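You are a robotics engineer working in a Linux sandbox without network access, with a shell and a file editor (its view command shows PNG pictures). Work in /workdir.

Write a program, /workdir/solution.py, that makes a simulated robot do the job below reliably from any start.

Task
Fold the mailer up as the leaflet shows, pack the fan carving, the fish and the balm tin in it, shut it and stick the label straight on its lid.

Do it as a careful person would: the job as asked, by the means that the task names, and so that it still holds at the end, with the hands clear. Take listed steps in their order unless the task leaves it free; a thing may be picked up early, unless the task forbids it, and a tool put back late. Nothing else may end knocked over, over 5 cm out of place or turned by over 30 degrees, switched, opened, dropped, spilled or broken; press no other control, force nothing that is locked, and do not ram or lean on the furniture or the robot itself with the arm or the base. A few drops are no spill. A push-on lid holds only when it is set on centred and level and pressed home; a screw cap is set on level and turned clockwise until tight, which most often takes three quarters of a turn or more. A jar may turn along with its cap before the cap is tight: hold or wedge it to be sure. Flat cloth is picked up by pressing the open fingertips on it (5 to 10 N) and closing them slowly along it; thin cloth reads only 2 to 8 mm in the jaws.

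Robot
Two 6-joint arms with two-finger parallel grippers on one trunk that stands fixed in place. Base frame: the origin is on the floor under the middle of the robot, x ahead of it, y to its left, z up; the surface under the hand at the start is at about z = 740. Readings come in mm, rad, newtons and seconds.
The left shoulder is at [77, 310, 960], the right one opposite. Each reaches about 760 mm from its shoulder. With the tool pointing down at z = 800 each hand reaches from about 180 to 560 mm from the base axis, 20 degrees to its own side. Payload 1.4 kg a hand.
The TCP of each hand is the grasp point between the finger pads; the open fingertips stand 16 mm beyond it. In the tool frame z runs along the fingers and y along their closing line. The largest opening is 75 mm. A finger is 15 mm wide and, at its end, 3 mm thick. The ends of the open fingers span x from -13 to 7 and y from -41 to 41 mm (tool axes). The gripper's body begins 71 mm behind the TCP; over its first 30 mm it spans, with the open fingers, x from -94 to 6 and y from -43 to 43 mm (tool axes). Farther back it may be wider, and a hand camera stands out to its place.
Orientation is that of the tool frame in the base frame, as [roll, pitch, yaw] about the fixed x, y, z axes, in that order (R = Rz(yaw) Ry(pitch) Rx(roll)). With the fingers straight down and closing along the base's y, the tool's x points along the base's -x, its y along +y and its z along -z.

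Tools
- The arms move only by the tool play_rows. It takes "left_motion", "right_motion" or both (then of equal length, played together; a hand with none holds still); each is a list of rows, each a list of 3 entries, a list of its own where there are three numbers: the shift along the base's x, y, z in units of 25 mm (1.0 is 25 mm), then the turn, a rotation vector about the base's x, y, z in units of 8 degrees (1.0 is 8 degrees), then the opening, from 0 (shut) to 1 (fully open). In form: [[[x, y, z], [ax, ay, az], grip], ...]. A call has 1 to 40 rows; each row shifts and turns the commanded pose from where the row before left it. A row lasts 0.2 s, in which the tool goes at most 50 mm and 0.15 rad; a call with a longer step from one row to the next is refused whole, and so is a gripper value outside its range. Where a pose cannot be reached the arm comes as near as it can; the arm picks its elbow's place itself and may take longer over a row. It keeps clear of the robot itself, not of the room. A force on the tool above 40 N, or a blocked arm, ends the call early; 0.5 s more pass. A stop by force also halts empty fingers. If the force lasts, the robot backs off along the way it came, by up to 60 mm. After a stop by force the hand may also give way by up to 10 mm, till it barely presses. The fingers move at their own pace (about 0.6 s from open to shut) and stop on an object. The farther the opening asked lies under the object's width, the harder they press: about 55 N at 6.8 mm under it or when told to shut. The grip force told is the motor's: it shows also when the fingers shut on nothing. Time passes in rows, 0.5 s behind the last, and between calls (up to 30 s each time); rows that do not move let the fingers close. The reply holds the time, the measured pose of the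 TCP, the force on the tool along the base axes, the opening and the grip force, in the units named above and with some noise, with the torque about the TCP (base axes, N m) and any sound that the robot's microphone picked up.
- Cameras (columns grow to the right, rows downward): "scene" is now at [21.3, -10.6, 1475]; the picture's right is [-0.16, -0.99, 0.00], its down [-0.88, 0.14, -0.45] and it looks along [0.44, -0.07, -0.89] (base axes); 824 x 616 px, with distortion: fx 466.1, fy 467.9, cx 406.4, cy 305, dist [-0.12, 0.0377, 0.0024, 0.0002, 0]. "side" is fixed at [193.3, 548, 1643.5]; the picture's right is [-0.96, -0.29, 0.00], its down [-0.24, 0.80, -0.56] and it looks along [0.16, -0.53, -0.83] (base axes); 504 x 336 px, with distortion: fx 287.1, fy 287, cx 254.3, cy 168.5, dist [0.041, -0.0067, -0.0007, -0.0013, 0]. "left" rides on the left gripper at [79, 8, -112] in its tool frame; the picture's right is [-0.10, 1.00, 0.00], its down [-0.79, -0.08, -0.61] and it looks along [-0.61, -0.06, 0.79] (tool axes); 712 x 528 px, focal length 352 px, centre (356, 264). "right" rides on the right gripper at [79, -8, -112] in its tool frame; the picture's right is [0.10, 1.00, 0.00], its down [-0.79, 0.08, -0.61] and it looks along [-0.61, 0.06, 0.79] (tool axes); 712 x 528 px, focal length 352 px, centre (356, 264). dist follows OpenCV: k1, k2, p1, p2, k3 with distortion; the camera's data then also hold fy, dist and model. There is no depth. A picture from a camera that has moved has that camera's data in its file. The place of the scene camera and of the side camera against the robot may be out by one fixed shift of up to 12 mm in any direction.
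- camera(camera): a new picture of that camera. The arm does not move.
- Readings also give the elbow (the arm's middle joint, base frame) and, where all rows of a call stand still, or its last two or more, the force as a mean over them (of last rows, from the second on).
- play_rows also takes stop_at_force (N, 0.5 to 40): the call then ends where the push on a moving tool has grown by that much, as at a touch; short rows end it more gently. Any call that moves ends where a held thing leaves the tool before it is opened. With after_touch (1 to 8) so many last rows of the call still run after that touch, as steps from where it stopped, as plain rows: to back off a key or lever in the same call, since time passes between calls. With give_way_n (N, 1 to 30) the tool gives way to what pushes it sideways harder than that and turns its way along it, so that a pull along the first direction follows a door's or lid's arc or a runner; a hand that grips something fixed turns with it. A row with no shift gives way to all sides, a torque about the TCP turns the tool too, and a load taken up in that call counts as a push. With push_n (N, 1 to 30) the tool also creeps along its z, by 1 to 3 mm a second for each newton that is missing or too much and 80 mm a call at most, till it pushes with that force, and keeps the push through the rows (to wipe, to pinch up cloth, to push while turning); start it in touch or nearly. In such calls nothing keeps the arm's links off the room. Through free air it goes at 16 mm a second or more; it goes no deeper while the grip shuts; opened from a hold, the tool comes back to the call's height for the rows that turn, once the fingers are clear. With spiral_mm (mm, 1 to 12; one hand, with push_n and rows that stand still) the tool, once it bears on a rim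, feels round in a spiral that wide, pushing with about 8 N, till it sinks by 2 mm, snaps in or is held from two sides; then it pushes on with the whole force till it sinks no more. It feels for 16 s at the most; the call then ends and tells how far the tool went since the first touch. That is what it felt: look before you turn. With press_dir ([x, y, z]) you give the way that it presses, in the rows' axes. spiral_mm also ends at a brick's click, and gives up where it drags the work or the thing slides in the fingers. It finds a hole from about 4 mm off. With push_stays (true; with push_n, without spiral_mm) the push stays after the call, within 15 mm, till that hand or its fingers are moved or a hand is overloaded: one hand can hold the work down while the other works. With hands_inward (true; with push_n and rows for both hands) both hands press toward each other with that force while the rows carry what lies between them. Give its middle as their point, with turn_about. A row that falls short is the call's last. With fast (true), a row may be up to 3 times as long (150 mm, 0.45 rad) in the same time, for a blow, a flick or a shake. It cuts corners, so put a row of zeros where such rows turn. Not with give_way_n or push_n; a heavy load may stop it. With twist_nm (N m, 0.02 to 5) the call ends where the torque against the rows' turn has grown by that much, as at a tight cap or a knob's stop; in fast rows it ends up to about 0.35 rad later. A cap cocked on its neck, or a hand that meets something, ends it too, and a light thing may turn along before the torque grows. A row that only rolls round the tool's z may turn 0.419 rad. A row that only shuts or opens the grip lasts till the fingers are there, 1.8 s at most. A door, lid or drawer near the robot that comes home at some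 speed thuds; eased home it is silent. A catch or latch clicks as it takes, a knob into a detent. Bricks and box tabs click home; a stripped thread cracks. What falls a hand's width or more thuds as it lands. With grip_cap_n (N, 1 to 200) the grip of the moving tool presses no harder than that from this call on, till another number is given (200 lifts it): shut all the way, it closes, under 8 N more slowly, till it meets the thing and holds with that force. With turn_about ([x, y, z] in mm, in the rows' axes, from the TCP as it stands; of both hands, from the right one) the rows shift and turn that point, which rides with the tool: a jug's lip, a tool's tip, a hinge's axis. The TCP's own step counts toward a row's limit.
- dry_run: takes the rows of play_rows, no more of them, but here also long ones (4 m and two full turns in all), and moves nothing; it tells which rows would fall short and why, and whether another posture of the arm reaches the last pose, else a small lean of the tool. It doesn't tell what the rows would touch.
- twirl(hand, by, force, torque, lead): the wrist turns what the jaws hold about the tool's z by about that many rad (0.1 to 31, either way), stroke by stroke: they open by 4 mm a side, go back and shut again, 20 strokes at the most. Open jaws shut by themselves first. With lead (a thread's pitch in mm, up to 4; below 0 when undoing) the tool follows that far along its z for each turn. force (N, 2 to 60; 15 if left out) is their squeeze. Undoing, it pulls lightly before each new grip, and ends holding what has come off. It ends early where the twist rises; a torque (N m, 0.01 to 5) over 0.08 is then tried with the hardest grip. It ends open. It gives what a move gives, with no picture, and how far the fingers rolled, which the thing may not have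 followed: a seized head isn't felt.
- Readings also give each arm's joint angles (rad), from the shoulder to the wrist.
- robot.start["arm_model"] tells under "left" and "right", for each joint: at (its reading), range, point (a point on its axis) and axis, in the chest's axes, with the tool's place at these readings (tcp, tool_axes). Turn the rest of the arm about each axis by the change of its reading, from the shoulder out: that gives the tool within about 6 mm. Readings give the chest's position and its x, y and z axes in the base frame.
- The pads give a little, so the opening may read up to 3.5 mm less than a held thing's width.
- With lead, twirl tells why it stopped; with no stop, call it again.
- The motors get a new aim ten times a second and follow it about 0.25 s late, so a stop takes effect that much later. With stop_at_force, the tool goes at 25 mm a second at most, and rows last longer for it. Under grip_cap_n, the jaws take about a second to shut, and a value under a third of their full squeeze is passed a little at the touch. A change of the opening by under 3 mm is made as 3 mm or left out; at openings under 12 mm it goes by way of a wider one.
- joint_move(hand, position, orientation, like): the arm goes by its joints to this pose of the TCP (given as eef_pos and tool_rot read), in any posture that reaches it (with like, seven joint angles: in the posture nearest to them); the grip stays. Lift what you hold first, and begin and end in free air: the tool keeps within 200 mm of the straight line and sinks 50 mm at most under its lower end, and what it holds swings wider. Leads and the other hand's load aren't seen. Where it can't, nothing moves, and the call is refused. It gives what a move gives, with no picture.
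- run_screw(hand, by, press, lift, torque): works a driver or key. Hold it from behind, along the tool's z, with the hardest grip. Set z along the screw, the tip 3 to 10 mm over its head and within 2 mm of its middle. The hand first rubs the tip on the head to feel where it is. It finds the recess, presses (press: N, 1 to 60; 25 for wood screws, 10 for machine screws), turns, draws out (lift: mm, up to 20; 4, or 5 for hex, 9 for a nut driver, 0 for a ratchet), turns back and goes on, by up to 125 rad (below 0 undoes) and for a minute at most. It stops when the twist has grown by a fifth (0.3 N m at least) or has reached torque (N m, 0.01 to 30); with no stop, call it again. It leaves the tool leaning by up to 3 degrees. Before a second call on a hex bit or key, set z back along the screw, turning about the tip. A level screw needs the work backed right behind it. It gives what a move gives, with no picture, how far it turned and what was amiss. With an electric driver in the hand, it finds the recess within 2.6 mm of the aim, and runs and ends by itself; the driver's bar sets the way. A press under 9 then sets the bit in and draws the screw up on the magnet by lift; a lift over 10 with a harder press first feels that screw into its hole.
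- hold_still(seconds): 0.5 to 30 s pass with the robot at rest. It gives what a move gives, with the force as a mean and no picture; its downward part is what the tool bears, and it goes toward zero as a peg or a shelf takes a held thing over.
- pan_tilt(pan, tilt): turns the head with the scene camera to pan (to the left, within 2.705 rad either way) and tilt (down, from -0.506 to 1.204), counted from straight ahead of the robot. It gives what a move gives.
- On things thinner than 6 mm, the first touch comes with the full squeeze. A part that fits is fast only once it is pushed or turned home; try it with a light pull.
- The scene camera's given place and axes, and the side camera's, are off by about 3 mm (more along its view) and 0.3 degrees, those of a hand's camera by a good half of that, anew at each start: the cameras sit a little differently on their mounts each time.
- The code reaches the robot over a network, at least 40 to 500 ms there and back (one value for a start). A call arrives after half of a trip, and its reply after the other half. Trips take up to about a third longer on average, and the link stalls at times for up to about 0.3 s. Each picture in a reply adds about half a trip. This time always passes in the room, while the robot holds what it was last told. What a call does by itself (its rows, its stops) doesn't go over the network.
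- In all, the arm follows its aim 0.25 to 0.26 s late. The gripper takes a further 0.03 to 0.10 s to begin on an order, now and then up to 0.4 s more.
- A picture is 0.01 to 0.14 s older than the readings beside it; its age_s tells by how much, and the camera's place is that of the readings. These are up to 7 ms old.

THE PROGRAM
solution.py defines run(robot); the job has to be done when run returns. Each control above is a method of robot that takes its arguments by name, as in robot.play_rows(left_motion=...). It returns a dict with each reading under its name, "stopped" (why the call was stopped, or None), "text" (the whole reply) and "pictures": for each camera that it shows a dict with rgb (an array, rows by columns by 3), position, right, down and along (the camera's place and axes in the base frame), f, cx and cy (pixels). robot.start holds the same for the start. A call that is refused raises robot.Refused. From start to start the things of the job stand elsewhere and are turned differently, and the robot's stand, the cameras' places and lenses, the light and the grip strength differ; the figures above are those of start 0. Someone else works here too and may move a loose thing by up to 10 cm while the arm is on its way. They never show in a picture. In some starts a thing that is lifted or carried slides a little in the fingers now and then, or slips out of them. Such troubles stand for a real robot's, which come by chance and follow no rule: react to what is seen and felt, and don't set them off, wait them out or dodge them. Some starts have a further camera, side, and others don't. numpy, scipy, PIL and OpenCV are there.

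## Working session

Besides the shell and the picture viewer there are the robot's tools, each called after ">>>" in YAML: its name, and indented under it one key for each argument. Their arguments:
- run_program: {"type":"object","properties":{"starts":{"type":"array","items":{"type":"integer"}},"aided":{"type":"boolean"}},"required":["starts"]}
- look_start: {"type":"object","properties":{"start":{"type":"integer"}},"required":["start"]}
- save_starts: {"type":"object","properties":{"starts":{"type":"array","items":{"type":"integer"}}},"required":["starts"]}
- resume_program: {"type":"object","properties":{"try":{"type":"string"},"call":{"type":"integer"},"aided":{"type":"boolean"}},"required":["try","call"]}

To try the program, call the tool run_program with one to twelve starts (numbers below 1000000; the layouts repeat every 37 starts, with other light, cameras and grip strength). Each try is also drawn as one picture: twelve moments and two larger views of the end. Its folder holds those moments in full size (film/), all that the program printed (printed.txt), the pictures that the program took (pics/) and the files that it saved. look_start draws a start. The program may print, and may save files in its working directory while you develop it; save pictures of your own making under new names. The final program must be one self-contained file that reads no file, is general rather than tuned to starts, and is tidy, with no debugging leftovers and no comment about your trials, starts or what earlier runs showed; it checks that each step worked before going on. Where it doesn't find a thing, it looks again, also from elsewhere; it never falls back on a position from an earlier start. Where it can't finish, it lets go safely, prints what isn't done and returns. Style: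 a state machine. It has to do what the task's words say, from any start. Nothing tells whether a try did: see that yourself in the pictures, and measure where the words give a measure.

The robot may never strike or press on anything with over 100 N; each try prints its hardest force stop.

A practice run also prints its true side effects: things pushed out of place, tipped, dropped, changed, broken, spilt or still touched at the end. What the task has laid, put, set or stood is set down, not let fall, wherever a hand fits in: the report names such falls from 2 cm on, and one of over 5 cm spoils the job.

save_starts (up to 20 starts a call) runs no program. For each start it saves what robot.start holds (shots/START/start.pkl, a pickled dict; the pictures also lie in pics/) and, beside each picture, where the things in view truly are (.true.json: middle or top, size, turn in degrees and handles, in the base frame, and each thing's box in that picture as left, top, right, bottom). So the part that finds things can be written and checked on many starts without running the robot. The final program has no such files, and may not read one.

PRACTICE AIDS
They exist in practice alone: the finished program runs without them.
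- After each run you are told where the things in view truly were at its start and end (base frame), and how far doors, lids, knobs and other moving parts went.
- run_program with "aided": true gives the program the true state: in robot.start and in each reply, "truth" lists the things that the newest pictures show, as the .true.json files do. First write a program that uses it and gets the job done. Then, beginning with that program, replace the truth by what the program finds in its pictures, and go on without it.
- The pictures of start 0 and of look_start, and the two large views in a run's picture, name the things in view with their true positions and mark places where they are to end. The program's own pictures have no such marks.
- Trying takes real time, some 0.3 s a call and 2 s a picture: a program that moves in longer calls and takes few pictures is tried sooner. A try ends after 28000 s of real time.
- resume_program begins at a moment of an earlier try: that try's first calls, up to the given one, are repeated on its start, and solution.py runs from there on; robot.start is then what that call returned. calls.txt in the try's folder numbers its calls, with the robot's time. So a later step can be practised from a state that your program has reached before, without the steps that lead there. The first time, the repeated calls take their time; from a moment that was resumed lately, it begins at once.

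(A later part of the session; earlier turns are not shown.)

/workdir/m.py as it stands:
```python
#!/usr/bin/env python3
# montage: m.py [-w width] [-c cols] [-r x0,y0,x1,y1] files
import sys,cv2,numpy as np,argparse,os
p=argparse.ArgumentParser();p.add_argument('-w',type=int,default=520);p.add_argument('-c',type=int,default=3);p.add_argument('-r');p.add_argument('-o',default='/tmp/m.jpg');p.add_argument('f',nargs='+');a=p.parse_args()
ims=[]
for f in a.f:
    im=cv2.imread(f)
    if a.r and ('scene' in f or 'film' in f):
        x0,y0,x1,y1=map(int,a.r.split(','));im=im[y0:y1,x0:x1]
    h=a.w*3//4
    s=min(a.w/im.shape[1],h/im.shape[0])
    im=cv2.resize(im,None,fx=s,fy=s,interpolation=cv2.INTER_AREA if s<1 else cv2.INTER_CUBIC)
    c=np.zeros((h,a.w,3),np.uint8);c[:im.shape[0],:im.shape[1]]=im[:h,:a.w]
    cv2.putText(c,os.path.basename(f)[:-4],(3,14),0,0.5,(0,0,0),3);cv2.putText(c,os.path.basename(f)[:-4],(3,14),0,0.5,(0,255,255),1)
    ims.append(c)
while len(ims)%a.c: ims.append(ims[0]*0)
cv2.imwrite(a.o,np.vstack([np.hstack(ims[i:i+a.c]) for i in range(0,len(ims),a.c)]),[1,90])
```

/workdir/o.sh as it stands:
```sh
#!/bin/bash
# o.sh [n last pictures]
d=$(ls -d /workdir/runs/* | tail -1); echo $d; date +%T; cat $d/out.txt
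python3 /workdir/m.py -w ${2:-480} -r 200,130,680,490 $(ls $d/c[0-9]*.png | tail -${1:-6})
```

```bash
cd /workdir && ./o.sh 6
```

```text
/workdir/runs/037_start28
11:17:27
148 hold r t182 at [-12.8  48.9   1.3] miss [-2.8  0.9 -0.5] F [-1.9 -7.8 28.9] p4 gap 73.6 | [305.0, -125.0, 741.0] -93.0 0 Lbe=83 Rbe=85 Rt=4 Li=32 Lt=6
154 table -0.4 l t187 at [-83.3 158.   -0.4] miss [ 0.7 -0.5 -0.4] F [-1.   1.1 10.4] p-14 gap 59.6 | [305.0, -125.0, 741.0] -93.0 0 Lt=6 Li=32 Rbe=85 Rt=4
156 lifted l t192 at [-83.  121.1  50.7] miss [ 1.   4.5 -3.8] F [-3.8  7.8  4.6] p-14 gap 59.9 | [305.0, -125.0, 741.0] -93.0 0 Lfe=61 Rbe=85 Rt=4 Lt=6 Li=32
158 released l t193 at [-81.8 129.8  59.7] miss [ 2.2  2.2 -1.2] F [ 3.4 -3.9 -1.7] p-14 gap 59.6 | [305.0, -125.0, 741.0] -93.0 0 Lfe=27 Rbe=85 Rt=4 Lt=6 Li=32
160 ear90 l t197 at [-83.5  99.4  35.3] miss [ 0.5  4.4 -2.7] F [-3.3  5.1  0.2] p-16 gap 30.3 | [305.0, -125.0, 741.0] -93.0 0 Lfe=82 F=1 Rbe=85 Rt=4 Lt=6 Li=32
162 ear165 l t199 at [-83.9  57.5  14.2] miss [0.1 1.5 0.1] F [-4.1  4.9  3.3] p-17 gap 19.6 | [305.0, -125.0, 741.0] -93.0 0 Lfe=163 Rbe=85 Rt=4 Lt=6 Ri=35
164 ear done l t202 at [-83.2 128.4  89.8] miss [ 0.8 -1.6 -0.2] F [ 0.5 -0.8 -3.3] p-15 gap 19.6 | [305.0, -125.0, 741.0] -93.0 0 Lfe=84 Rbe=85 Rt=4 Lt=6 Li=32
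   box err [0.2 0.2] 0.2
170 hold l t210 at [-11.6  48.6   1.4] miss [-1.6  0.6 -0.4] F [-5.   9.  24.4] p0 gap 74.0 | [305.0, -125.0, 741.0] -93.0 0 Lfe=84 Ri=35 Lbe=83 Rt=4 Lt=6 Rbe=85
176 table -0.0 r t217 at [-84.6 158.8  -0. ] miss [-0.6  0.3 -0. ] F [ 0.  -1.5  5.7] p-14 gap 59.9 | [305.0, -125.0, 741.0] -93.0 0 Rt=4 Lfe=84 Ri=35 Lbe=83 Lt=6
178 lifted r t222 at [-82.1 117.9  53.9] miss [ 1.9  1.4 -0.9] F [-0.1 -2.3 -0.6] p-13 gap 60.3 | [305.0, -125.0, 741.0] -93.0 0 Rfe=69 Lfe=84 Lbe=83 Lt=6 Rt=4 Li=32
180 released r t223 at [-84.4 127.3  60.9] miss [-0.4 -0.4 -0.4] F [ 3.3  0.7 -1.4] p-14 gap 59.9 | [305.0, -125.0, 741.0] -93.0 0 Rfe=32 Lfe=84 Lbe=83 Lt=6 Rt=4 Ri=35
182 ear90 r t227 at [-83.3  98.5  37.7] miss [ 0.7  3.5 -0.3] F [ 0.3 -1.9 -2.7] p-14 gap 30.0 | [305.0, -125.0, 741.0] -93.0 0 Rfe=90 Lfe=84 F=1 Lbe=83 Lt=6 Rt=4 Ri=35
  NEAR 184 right card 9 step 5/6 finger right front ear
184 ear165 r t229 at [-84.6  57.5  14.4] miss [-0.6  1.5  0.3] F [-2.6 -1.9  3.1] p-14 gap 20.0 | [305.0, -125.0, 741.0] -93.0 0 Rfe=165 Lfe=84 Lbe=83 Lt=6 Li=32 Rt=4
186 ear done r t232 at [-83.1 129.4  91.6] miss [ 0.9 -0.6  1.6] F [ 1.8 -1.  -1.9] p-14 gap 20.0 | [305.0, -125.0, 741.0] -93.0 0 Rfe=84 Lfe=84 Lbe=83 Lt=6 Ri=35 Rt=4
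   box err [0.3 0. ] 0.2
191 pic scene Li=32 Lt=6 Lfe=84 Lbe=83 Rfe=84 Ri=35 Rt=4
== saved 191 ears t236
197 ear gripped l t244 at [98.9 95.5 31.4] miss [0.4 0.5 0.8] F [-4.7  5.3  1.5] p6 gap 2.2 | [306.0, -125.0, 741.0] -92.0 0 Lbe=90 Lt=6 Rfe=84 Li=32 Ri=35 Rt=4
199 wall turned l t247 at [85.4 95.2 42.5] miss [-0.5  0.2 -0.8] F [ 5.  -5.4 -0.8] p25 gap 2.2 | [304.0, -124.0, 743.0] -92.0 1 Lbe=90 B=18 Lt=6 Rfe=84 Li=32 Ri=35 Rt=4
201 moved l t249 at [81.4 94.6 42.7] miss [-4.5 -0.4 -0.6] F [-5.4  5.4  2.4] p25 gap 2.2 | [327.0, -116.0, 743.0] -90.0 2 Lbe=90 B=17 Lt=6 Li=32 Rfe=84 Ri=35 Lfe=83
   box err [-8.3 -1.1] -0.4
203 wall turned l t252 at [67.9 93.9 44.3] miss [-2.6 -1.1 -0.6] F [ 0.7 -2.3  2.1] p45 gap 2.2 | [329.0, -116.0, 741.0] -91.0 0 Lbe=90 B=39 Lt=6 Li=32 Rfe=84 Lfe=83 Ri=35
   box err [-7.1 -0.9] -1.1
209 ear gripped r t258 at [70.3 95.2 48.3] miss [-0.3  0.2  1.1] F [-5.4 -1.8  1.7] p7 gap 2.2 | [329.0, -116.0, 742.0] -91.0 0 Lbe=90 Rbe=91 B=39 Lt=6 Rt=4 Li=32
217 moved r t264 at [63.4 95.  48.9] miss [-7.1 -0.   1.6] F [-5.3 -1.2  1.5] p5 gap 2.2 | [355.0, -108.0, 742.0] -90.0 0 Rbe=90 B=37 Rt=4 Ri=35 Li=32 Lt=6 Lbe=83
   box err [-7.9  1.5] -0.0
== saved 217 relay t264
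221 hold l t271 at [-102.2   36.1    2.8] miss [-0.2  1.1  1. ] F [ 0.4  0.9 15. ] p-0 gap 30.0 | [355.0, -108.0, 742.0] -90.0 0 Rbe=90 Lfe=83 B=37 Rt=4 Ri=35
223 wall turned r t275 at [-16.3  94.9 133.8] miss [-1.2 -0.1 -1.3] F [ 3.9  1.  -0.7] p50 gap 2.2 | [332.0, -108.0, 790.0] -90.0 51 Rbe=90 F=50 Lfe=83 B=31 Lo=1 Rt=4 Rfe=84
223  l t275 at [-102.1   36.2    3. ] miss [-0.1  1.2  1.2] F [-1.1  1.1 15.6] p-0 gap 30.0 | [332.0, -108.0, 790.0] -90.0 51 Rbe=90 F=50 Lfe=83 B=31 Lo=1 Rt=4 Rfe=84
224 pic scene Rbe=90 F=51 Lfe=83 B=31 Lo=1 Rfe=84 Ri=35
226 wall turned r t278 at [44.  95.7 91.4] miss [-5.2  0.7 -0.8] F [-4.8 -1.2  1.7] p21 gap 2.2 | [351.0, -108.0, 764.0] -89.0 21 Rbe=90 F=21 Lfe=83 B=32 Lo=1 Ri=35 Rfe=84
230 wall turned r t283 at [62.1 94.6 48.3] miss [-4.3 -0.4  1.1] F [-5.2 -0.9  1.5] p11 gap 2.2 | [357.0, -108.0, 741.0] -89.0 0 Rbe=90 Lfe=83 F=21 B=43 Ri=35 Rfe=84
   box err [-5.5  2.2] 0.4
== saved 230 tilted t283
232 front90 l t290 at [-60.2  33.7  61. ] miss [ 1.3 -1.3  1.2] F [-1.8  2.   1.2] p-0 gap 20.0 | [367.0, -104.0, 742.0] -91.0 0 Rbe=89 Lfe=83 F=23 B=44 Ri=35 Rfe=84
236 front pinched l t292 at [-57.8  35.3  40.7] miss [1.7 0.3 0.7] F [-2.2  3.4  2.1] p1 gap 0.0 | [366.0, -104.0, 742.0] -91.0 0 Rbe=89 F=23 Lfe=83 B=44 Ri=35 Rfe=84
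237 pic scene Rbe=89 F=23 Lfe=83 B=44 Rt=4 Ri=35 Rfe=84
== saved 237 pinched t292
  NEAR 239 right hand 10 step 9/13 block block
  NEAR 239 right card 10 step 9/13 cam right front ear
239 wall turned r t296 at [35.1 95.2 35.9] miss [2.2 0.2 2.6] F [ 2.4 -1.3  4.1] p55 gap 2.2 | [370.0, -106.0, 742.0] -92.0 0 Rbe=87 F=22 Lfe=83 Rt=4 Rfe=84 B=87 Ri=35 Lbe=83
240 pic scene Rbe=87 F=22 Lfe=83 Rfe=84 B=87 Ri=35 Lbe=83
  NEAR 242 right card 12 step 0/1 cam right front ear
242 pin r t297 at [33.5 95.5 34.5] miss [0.7 0.5 1.2] F [ 3.  -2.6  6.1] p55 gap 2.2 | [371.0, -106.0, 742.0] -92.0 0 Rbe=87 Lfe=83 F=22 Rfe=84 B=88 Ri=35 Lbe=83
244 open l t298 at [-62.1  40.1  39.5] miss [-2.6  5.1 -0.5] F [-3.   4.2  1.5] p1 gap 40.0 | [371.0, -106.0, 741.0] -92.0 0 Rbe=87 Lfe=83 F=22 Rfe=84 B=88 Ri=35 Lbe=83
246  r t300 at [33.5 95.5 34.6] miss [0.7 0.5 1.3] F [ 1.8 -2.5  3.9] p55 gap 2.2 | [370.0, -106.0, 741.0] -93.0 0 Rbe=87 Rfe=84 Lfe=83 B=88 Ri=35 F=22 Lbe=83
247 pic scene Rbe=87 Rfe=84 Lfe=83 B=88 Ri=35 F=22 Lbe=83
== saved 247 pinned t300
```

View /tmp/m.jpg

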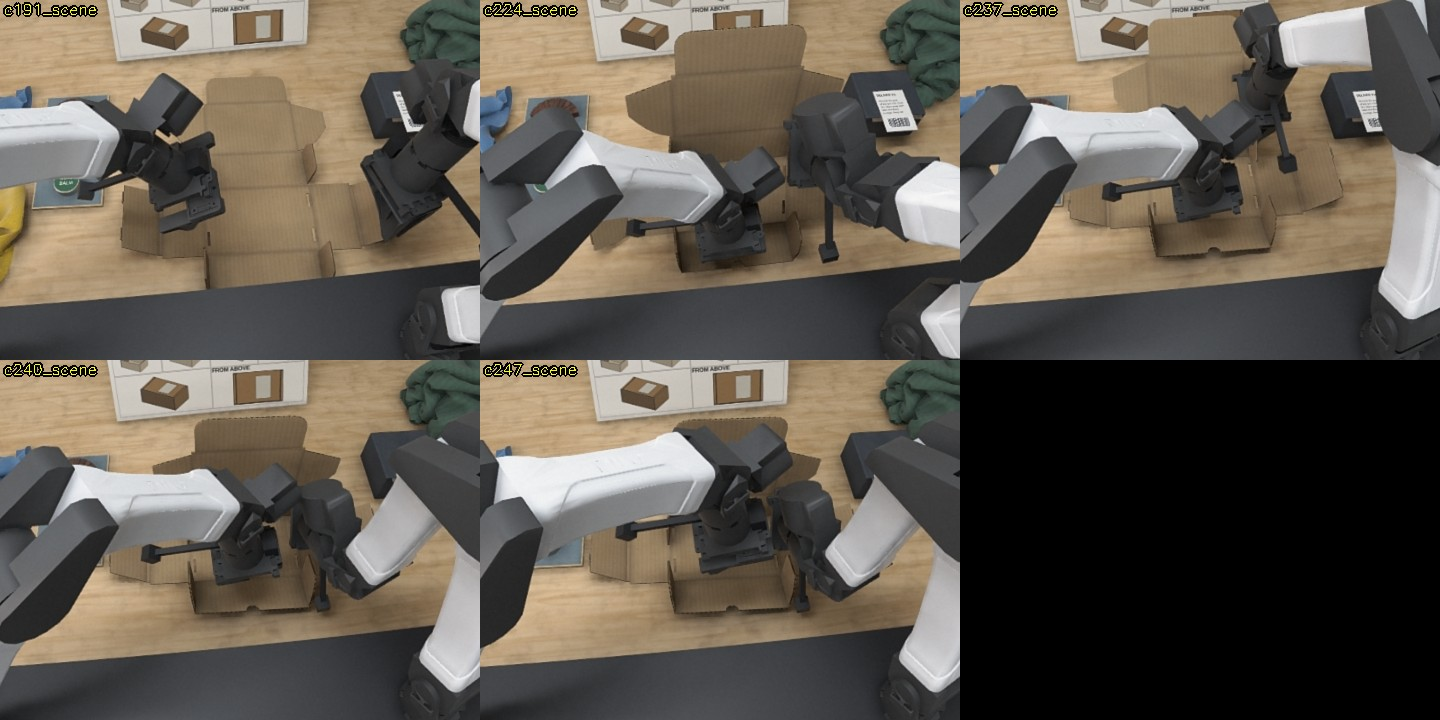

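```bash
cd /workdir && ls && ls dev src && wc -l src/*.py dev/*.py && cat mk.py o.sh
```

```text
dev
m.py
mk.py
o.sh
old
pics
runs
shots
solution.py
src
start0
tool_sheet.py
dev:
bot1.py
bot2.py
cam.py
debug.py
e1.py
e2.py
e3.py
flat.py
kin.py
lib0.py
reach.py
replay.py
tipforce.py
x1.py
x2.py
x3.py
x4.py
x5.py
x6.py
x7.py
x8.py

src:
a_geom.py
b_arm.py
c_flat.py
d_box.py
f_moves.py
h_job.py
   99 src/a_geom.py
  226 src/b_arm.py
  139 src/c_flat.py
   38 src/d_box.py
  104 src/f_moves.py
   70 src/h_job.py
   54 dev/bot1.py
  105 dev/bot2.py
   20 dev/cam.py
  126 dev/debug.py
   26 dev/e1.py
   22 dev/e2.py
   28 dev/e3.py
   59 dev/flat.py
   40 dev/kin.py
   39 dev/lib0.py
   15 dev/reach.py
   14 dev/replay.py
   17 dev/tipforce.py
   25 dev/x1.py
   30 dev/x2.py
   22 dev/x3.py
   24 dev/x4.py
   25 dev/x5.py
   28 dev/x6.py
   12 dev/x7.py
   21 dev/x8.py
 1428 total
#!/usr/bin/env python3
# mk.py experiment [run call]
import sys,glob
s=''.join(open(f).read() for f in sorted(glob.glob('/workdir/src/*.py')))+open('/workdir/dev/debug.py').read()
if len(sys.argv)>2:
    f=glob.glob(f'/workdir/runs/{int(sys.argv[2]):03d}_*/state_{sys.argv[3]}.pkl')[0];print(f)
    s+=f"RESUME_N={sys.argv[3]};RESUME={open(f,'rb').read()!r}\n"
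    import json;n=int(f.split('start')[1].split('/')[0])%37
    tj=json.load(open(glob.glob(f'/workdir/shots/{n}/pics/*scene.true.json')[0]));tj=tj if isinstance(tj,list) else tj['things']
    s+=f"THINGS={ {t['name']:t for t in tj if not t['name'].startswith('mailer')}!r}\n"
else: s+='RESUME_N=0;RESUME=None;THINGS={}\n'
s+=open(f'/workdir/dev/{sys.argv[1]}.py').read()
compile(s,'s','exec');open('/workdir/solution.py','w').write(s)
#!/bin/bash
# o.sh [n last pictures]
d=$(ls -d /workdir/runs/* | tail -1); echo $d; date +%T; cat $d/out.txt
python3 /workdir/m.py -w ${2:-480} -r 200,130,680,490 $(ls $d/c[0-9]*.png | tail -${1:-6})
```

```bash
cd /workdir && cat src/a_geom.py src/b_arm.py
```

```text
"""Fold a roll-end mailer, pack three goods in it, shut it and label it.

Lengths are in mm, angles in degrees, forces in newtons. Heights count from the table top.
The mailer's frame has its origin in the middle of its floor, u toward the lid, v to the left.
"""
import cv2
import numpy as np
from scipy.optimize import least_squares
from scipy.spatial.transform import Rotation
from scipy.special import erf

TABLE = 740.0
CARD = 2.8


class Failed(Exception):
    """A step did not have its effect."""


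# ---------------------------------------------------------------- geometry

def turn(vector):
    """Rotation matrix of a rotation vector in degrees."""
    return cv2.Rodrigues(np.radians(np.asarray(vector, float)))[0]


def turn_of(matrix):
    """Rotation vector in degrees of a rotation matrix."""
    return np.degrees(Rotation.from_matrix(matrix).as_rotvec())


def sin(angle):
    return np.sin(np.radians(angle))


def cos(angle):
    return np.cos(np.radians(angle))


def unit(vectors):
    return vectors / (np.linalg.norm(vectors, axis=-1, keepdims=True) + 1e-12)


class Frame:
    """A place and a turn on the table."""

    def __init__(self, x=0.0, y=0.0, yaw=0.0):
        self.x, self.y, self.yaw = x, y, yaw
        self.origin = np.array([x, y, TABLE])
        self.axes = turn([0, 0, yaw])

    def world(self, points):
        return np.asarray(points, float) @ self.axes.T + self.origin

    def local(self, points):
        return (np.asarray(points, float) - self.origin) @ self.axes

    def moved(self, du, dv, dyaw):
        return Frame(*self.world([du, dv, 0])[:2], self.yaw + dyaw)


class View:
    """A picture with its camera."""

    def __init__(self, picture):
        self.rgb = picture['rgb']
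        self.place = np.array(picture['position'], float)
        left, _, right = np.linalg.svd(np.c_[picture['right'], picture['down'], picture['along']])
        self.axes = left @ right
        self.lens = np.array([[picture['f'], 0, picture['cx']],
                              [0, picture.get('fy', picture['f']), picture['cy']], [0, 0, 1.0]])
        self.dist = np.array(picture.get('dist', np.zeros(5)), float)
        self.shade = np.log(self.rgb[..., :2].astype(np.float32).mean(2) + 8)

    def project(self, points):
        seen = (np.asarray(points, float) - self.place) @ self.axes
        depth = np.maximum(seen[..., 2], 1e-3)
        x, y = seen[..., 0] / depth, seen[..., 1] / depth
        k1, k2, p1, p2, k3 = self.dist
        r = np.minimum(x * x + y * y, 4)
        radial = 1 + r * (k1 + r * (k2 + r * k3))
        bent = np.stack([x * radial + 2 * p1 * x * y + p2 * (r + 2 * x * x),
                         y * radial + p1 * (r + 2 * y * y) + 2 * p2 * x * y], -1)
        return bent * self.lens[[0, 1], [0, 1]] + self.lens[:2, 2]

    def read(self, image, points):
        """Values of a float image at points in space; NaN outside the picture."""
        pixels = np.clip(self.project(points), -1e4, 1e4).astype(np.float32)
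        flat = pixels.reshape(len(pixels), -1, 2)
        values = cv2.remap(image, flat[..., 0], flat[..., 1], cv2.INTER_LINEAR,
                           borderValue=(np.nan,) * 4)
        return values.reshape(pixels.shape[:-1] + image.shape[2:])

    def plan(self, image, frame, half, cell, height):
        """The image laid on a level square round a frame: rows run along u, columns along v."""
        steps = np.arange(-half, half + cell / 2, cell)
        grid = np.stack(np.meshgrid(steps, steps, [height], indexing='ij'), -1)[:, :, 0]
        return self.read(image, frame.world(grid))


# ---------------------------------------------------------------- arms

DOWN = np.diag([-1.0, 1, -1])
FLANGE = np.array([[0, 0, 1.0], [0, 1, 0], [-1, 0, 0]])
WRIST_TO_TCP = np.array([166.3, 0, -44])
FINGERTIP = np.array([-2, 0, 16.0])
FINGERTIP_HALF_WIDTH = 7.5
LOWEST = np.array([-147, -88, -88, -88, -88, -118.0])
HIGHEST = np.array([147, 118, 85, 88, 88, 118.0])
STRETCHED = -55
FRICTION_LAG = np.array([0.06, 0.2, 0.18, 0.55, 0.52, 0.55])
ROWS_LATE = np.array([0, 0, 0, 0.45, 0.45, 0.45])
STIFFNESS = np.radians([350, 350, 400, 30, 22, 20]) * 1000
WIDEST = 75.0
INNER, MIDDLE, OUTER = 1, 0, -1


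class Chain:
    """Kinematics of one arm, with the joint offsets and the base shift that its readings lack."""

    def __init__(self, side):
        self.base = np.array([60, 300.0 * side, 960])
        self.offsets, self.shift, self.tip = np.zeros(6), np.zeros(3), FINGERTIP.copy()

    def links(self, joints):
        """Joint places, joint axes, TCP and tool axes as the robot reckons them."""
        place, axes, places, spins = self.base, np.eye(3), [], []
        reaches = (0, 0, 0), (20, 0, 0), (0, 0, 264), (245, 0, 60), (74, 0, 0), (0, 0, 0)
        for reach, axis, angle in zip(reaches, (2, 1, 1, 1, 2, 0), joints):
            place = place + axes @ reach
            places.append(place)
            spins.append(axes[:, axis])
            axes = axes @ turn(np.eye(3)[axis] * angle)
        return np.array(places), np.array(spins), place + axes @ WRIST_TO_TCP, axes @ FLANGE

    def solve(self, tcp, axes):
        """Joint angles for a TCP pose as the robot reckons it."""
        last = axes @ FLANGE.T
        wrist = tcp - last @ WRIST_TO_TCP - self.base
        swing = np.arctan2(wrist[1], wrist[0])
        m = turn([0, 0, -np.degrees(swing)]) @ last
        dip = (np.arctan2(-m[2, 0], m[0, 0]) + 2) % (2 * np.pi) - 2
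        out, up = np.hypot(*wrist[:2]) - 20 - 74 * np.cos(dip), wrist[2] + 74 * np.sin(dip)
        upper, fore = 264, np.hypot(245, 60)
        bend = np.arccos(np.clip((out**2 + up**2 - upper**2 - fore**2) / (2 * upper * fore), -1, 1))
        shoulder = np.arctan2(out, up) - np.arctan2(fore * np.sin(bend), upper + fore * np.cos(bend))
        elbow = bend - np.arctan2(245, 60)
        return np.degrees([swing, shoulder, elbow, dip - shoulder - elbow,
                           np.arcsin(np.clip(m[1, 0], -1, 1)), np.arctan2(-m[1, 2], m[1, 1])])

    def true_tcp(self, joints):
        tcp, axes = self.links(joints + self.offsets)[2:]
        return tcp + self.shift, axes

    def joints_for(self, tip, axes):
        return self.solve(tip - axes @ self.tip - self.shift, axes) - self.offsets

    def give(self, joints, force):
        """How far the soft joints yield when the fingertips push with a force."""
        places, spins, tcp, axes = self.links(joints)
        return np.cross(spins, tcp + axes @ self.tip - places) @ force / STIFFNESS


def room(joints):
    """Degrees left to the nearest joint limit or to the stretched elbow."""
    return min((joints - LOWEST).min(), (HIGHEST - joints).min(), joints[2] + 70)


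class Hand:
    """One arm, moved by stances. A stance is given in a frame, alike for both hands:

    u, w, z  the working point; w counts toward the hand's own side
    finger   which point that is: the INNER or OUTER finger's tip, or the MIDDLE between them
    heading  turn from +u toward the other hand's side
    roll     lean of the fingers toward the inner finger
    pitch    lean of the fingers toward the heading
    gap      opening
    push     force (u, w, z) that the working point is to exert
    """

    KEYS = 'u', 'w', 'z', 'finger', 'heading', 'roll', 'pitch', 'gap', 'push'
    PLAIN = dict(finger=MIDDLE, heading=0, roll=0, pitch=0, gap=0, push=np.zeros(3))

    def __init__(self, robot, name, reply):
        self.robot, self.name = robot, name
        self.side = 1 if name == 'left' else -1
        self.mirror = np.array([1, self.side, 1])
        self.chain = Chain(self.side)
        self.frame, self.stance, self.parked, self.other = Frame(), None, False, None
        self.take(reply)
        self.rest_here()
        self.asked_gap = min(self.gap, WIDEST)

    def take(self, reply):
        """Note the readings of a reply."""
        self.reply = reply
        self.tcp = np.array(reply[self.name + '_eef_pos'], float)
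        self.axes = Rotation.from_euler('xyz', reply[self.name + '_tool_rot']).as_matrix()
        self.joints = self.chain.solve(self.tcp, self.axes)
        self.gap = reply[self.name + '_finger_gap']
        self.force = np.array(reply[self.name + '_wrist_force'], float)

    def rest_here(self):
        self.command, self.wanted, self.lead = (self.tcp, self.axes), self.joints, np.zeros(6)

    def to_finger(self, axes, finger, gap):
        """From the middle of the fingertips to the working point, at the height of its lower corner."""
        return axes[:, 1] * -self.side * finger * gap / 2 - [0, 0, FINGERTIP_HALF_WIDTH * abs(axes[2, 0])]

    def joints_at(self, frame, stance):
        """Joints for a stance; the tool leans away from it where a joint would meet its limit."""
        axes = (frame.axes @ turn([0, 0, -self.side * stance['heading']])
                @ turn([-self.side * stance['roll'], 0, 0]) @ turn([0, -stance['pitch'], 0]) @ DOWN)
        point = frame.world(self.mirror * [stance['u'], stance['w'], stance['z']])
        low, high = LOWEST + 3 - np.minimum(self.chain.offsets, 0), HIGHEST - 3 - np.maximum(self.chain.offsets, 0)
        for _ in range(80):
            joints = self.chain.joints_for(point - self.to_finger(axes, stance['finger'], stance['gap']), axes)
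            excess = (joints - np.clip(joints, low, high))[3:]
            excess[0] += np.clip(0.2 * (STRETCHED - joints[2]), 0, 2)
            if np.abs(excess).max() < 0.05:
                break
            axes = turn(-0.7 * excess @ self.chain.links(joints)[1][3:]) @ axes
        return joints

    def step(self, frame, stance):
        return self.joints_at(frame, stance), stance['gap'], frame.axes @ (self.mirror * stance['push'])

    def where(self):
        """Where the working point has got to, as (u, w, z)."""
        tcp, axes = self.chain.true_tcp(self.joints)
        point = tcp + axes @ self.chain.tip + self.to_finger(axes, self.stance['finger'], self.gap)
        return self.frame.local(point) * self.mirror

    def miss(self):
        return self.where() - [self.stance[key] for key in 'uwz']

    def rows(self, steps):
        """Rows for (joints, gap, force) steps, leading the joints by their friction, lateness and give."""
        for (joints, self.asked_gap, force), (coming, _, _) in zip(steps, steps[1:] + steps[-1:]):
            self.lead = np.clip(self.lead + 8 * (joints - self.wanted), -FRICTION_LAG, FRICTION_LAG)
            self.wanted, self.parked = joints, False
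            led = joints + self.lead + ROWS_LATE * (coming - joints) + self.chain.give(joints, force)
            old, self.command = self.command, self.chain.links(np.clip(led, LOWEST + 0.5, HIGHEST - 0.5))[2:]
            shift, spin = self.command[0] - old[0], turn_of(self.command[1] @ old[1].T)
            parts = int(max(np.linalg.norm(shift) / 49, np.linalg.norm(spin) / 8.4)) + 1
            grip = float(np.clip(self.asked_gap / WIDEST, 0, 1))
            yield from [[list(shift / parts / 25), list(spin / parts / 8), grip]] * parts

    def play(self, steps, other_steps=(), **options):
        """Run steps, with as many of the other hand if given."""
        hands = self, self.other
        before = [(hand.command, hand.wanted, hand.lead, hand.asked_gap) for hand in hands]
        for first in range(0, len(steps), 30):
            motion = {hand.name + '_motion': list(hand.rows(own[first:first + 30]))
                      for hand, own in zip(hands, (steps, other_steps)) if own}
            trial = self.robot.dry_run(**motion)['text']
            if 'short by' in trial:
                for hand, state in zip(hands, before):
                    hand.command, hand.wanted, hand.lead, hand.asked_gap = state
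                raise Failed('a move is out of reach: ' + trial)
            reply = self.robot.play_rows(**motion, **options)
            before = [(hand.command, hand.wanted, hand.lead, hand.asked_gap) for hand in hands]
            for hand in hands:
                hand.take(reply)
                if reply['stopped']:
                    hand.rest_here()
            if reply['stopped']:
                raise Failed(reply['stopped'])

    def sweep(self, changes, speed=25, settle=0, **options):
        """Go straight from stance to stance, each given by what changes; speed in mm a row."""
        steps, old = [], self.stance
        for change in changes:
            new = {**old, **change}
            way = np.linalg.norm([new[key] - old[key] for key in 'uwz'])
            swing = np.linalg.norm([new[key] - old[key] for key in ('heading', 'roll', 'pitch')])
            jaws = abs(new['gap'] * new['finger'] - old['gap'] * old['finger'])
            count = int(np.ceil(max(max(way, 3 * swing) / change.get('speed', speed), swing / 7, jaws / 12, 1)))
            for share in np.arange(1, count + 1) / count:
                stance = {key: np.multiply(old[key], 1 - share) + np.multiply(new[key], share)
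                          for key in self.KEYS}
                steps.append(self.step(self.frame, stance))
            old = new
        self.play(steps + steps[-1:] * settle, **options)
        self.stance = {key: old[key] for key in self.KEYS}

    def go(self, speed=25, settle=0, **change):
        self.sweep([change], speed, settle)

    def fly(self, frame, **stance):
        """Go by the joints, through free air, to a stance in a frame."""
        stance = {**self.PLAIN, **stance}
        start, way = self.wanted, self.joints_at(frame, stance) - self.wanted
        count = int(np.abs(way * [1.6, 1.6, 1.6, 1, 1, 1]).max() / 7) + 1
        shares = np.r_[np.arange(1, count), count - 0.3, count] / count
        self.play([(start + way * share, stance['gap'], np.zeros(3)) for share in shares])
        self.frame, self.stance = frame, stance

    def carry(self, frame, both=False, speed=12):
        """Keep the stance, or those of both hands, while its frame moves to another place."""
        old, new = [np.array([each.x, each.y, each.yaw]) for each in (self.frame, frame)]
        count = int(np.linalg.norm((new - old) * [1, 1, 3]) / speed) + 1
        frames = [Frame(*(old + (new - old) * share)) for share in np.arange(1, count + 1) / count]
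        hands = (self, self.other)[:1 + both]
        self.play(*[[hand.step(each, hand.stance) for each in frames] for hand in hands])
        for hand in hands:
            hand.frame = frame

    def park(self):
        if not self.parked:
            self.fly(Frame(), u=300, w=450, z=180, heading=-20, gap=self.asked_gap)
            self.parked = True

    def look(self):
        """A picture of the hand's camera, placed where it truly is."""
        view = View(self.robot.camera(camera=self.name)['pictures'][self.name])
        view.mount = self.axes.T @ (view.place - self.tcp), self.axes.T @ view.axes
        view.joints = self.joints
        self.place_view(view)
        return view

    def place_view(self, view):
        tcp, axes = self.chain.true_tcp(view.joints)
        view.place, view.axes = tcp + axes @ view.mount[0], axes @ view.mount[1]
```

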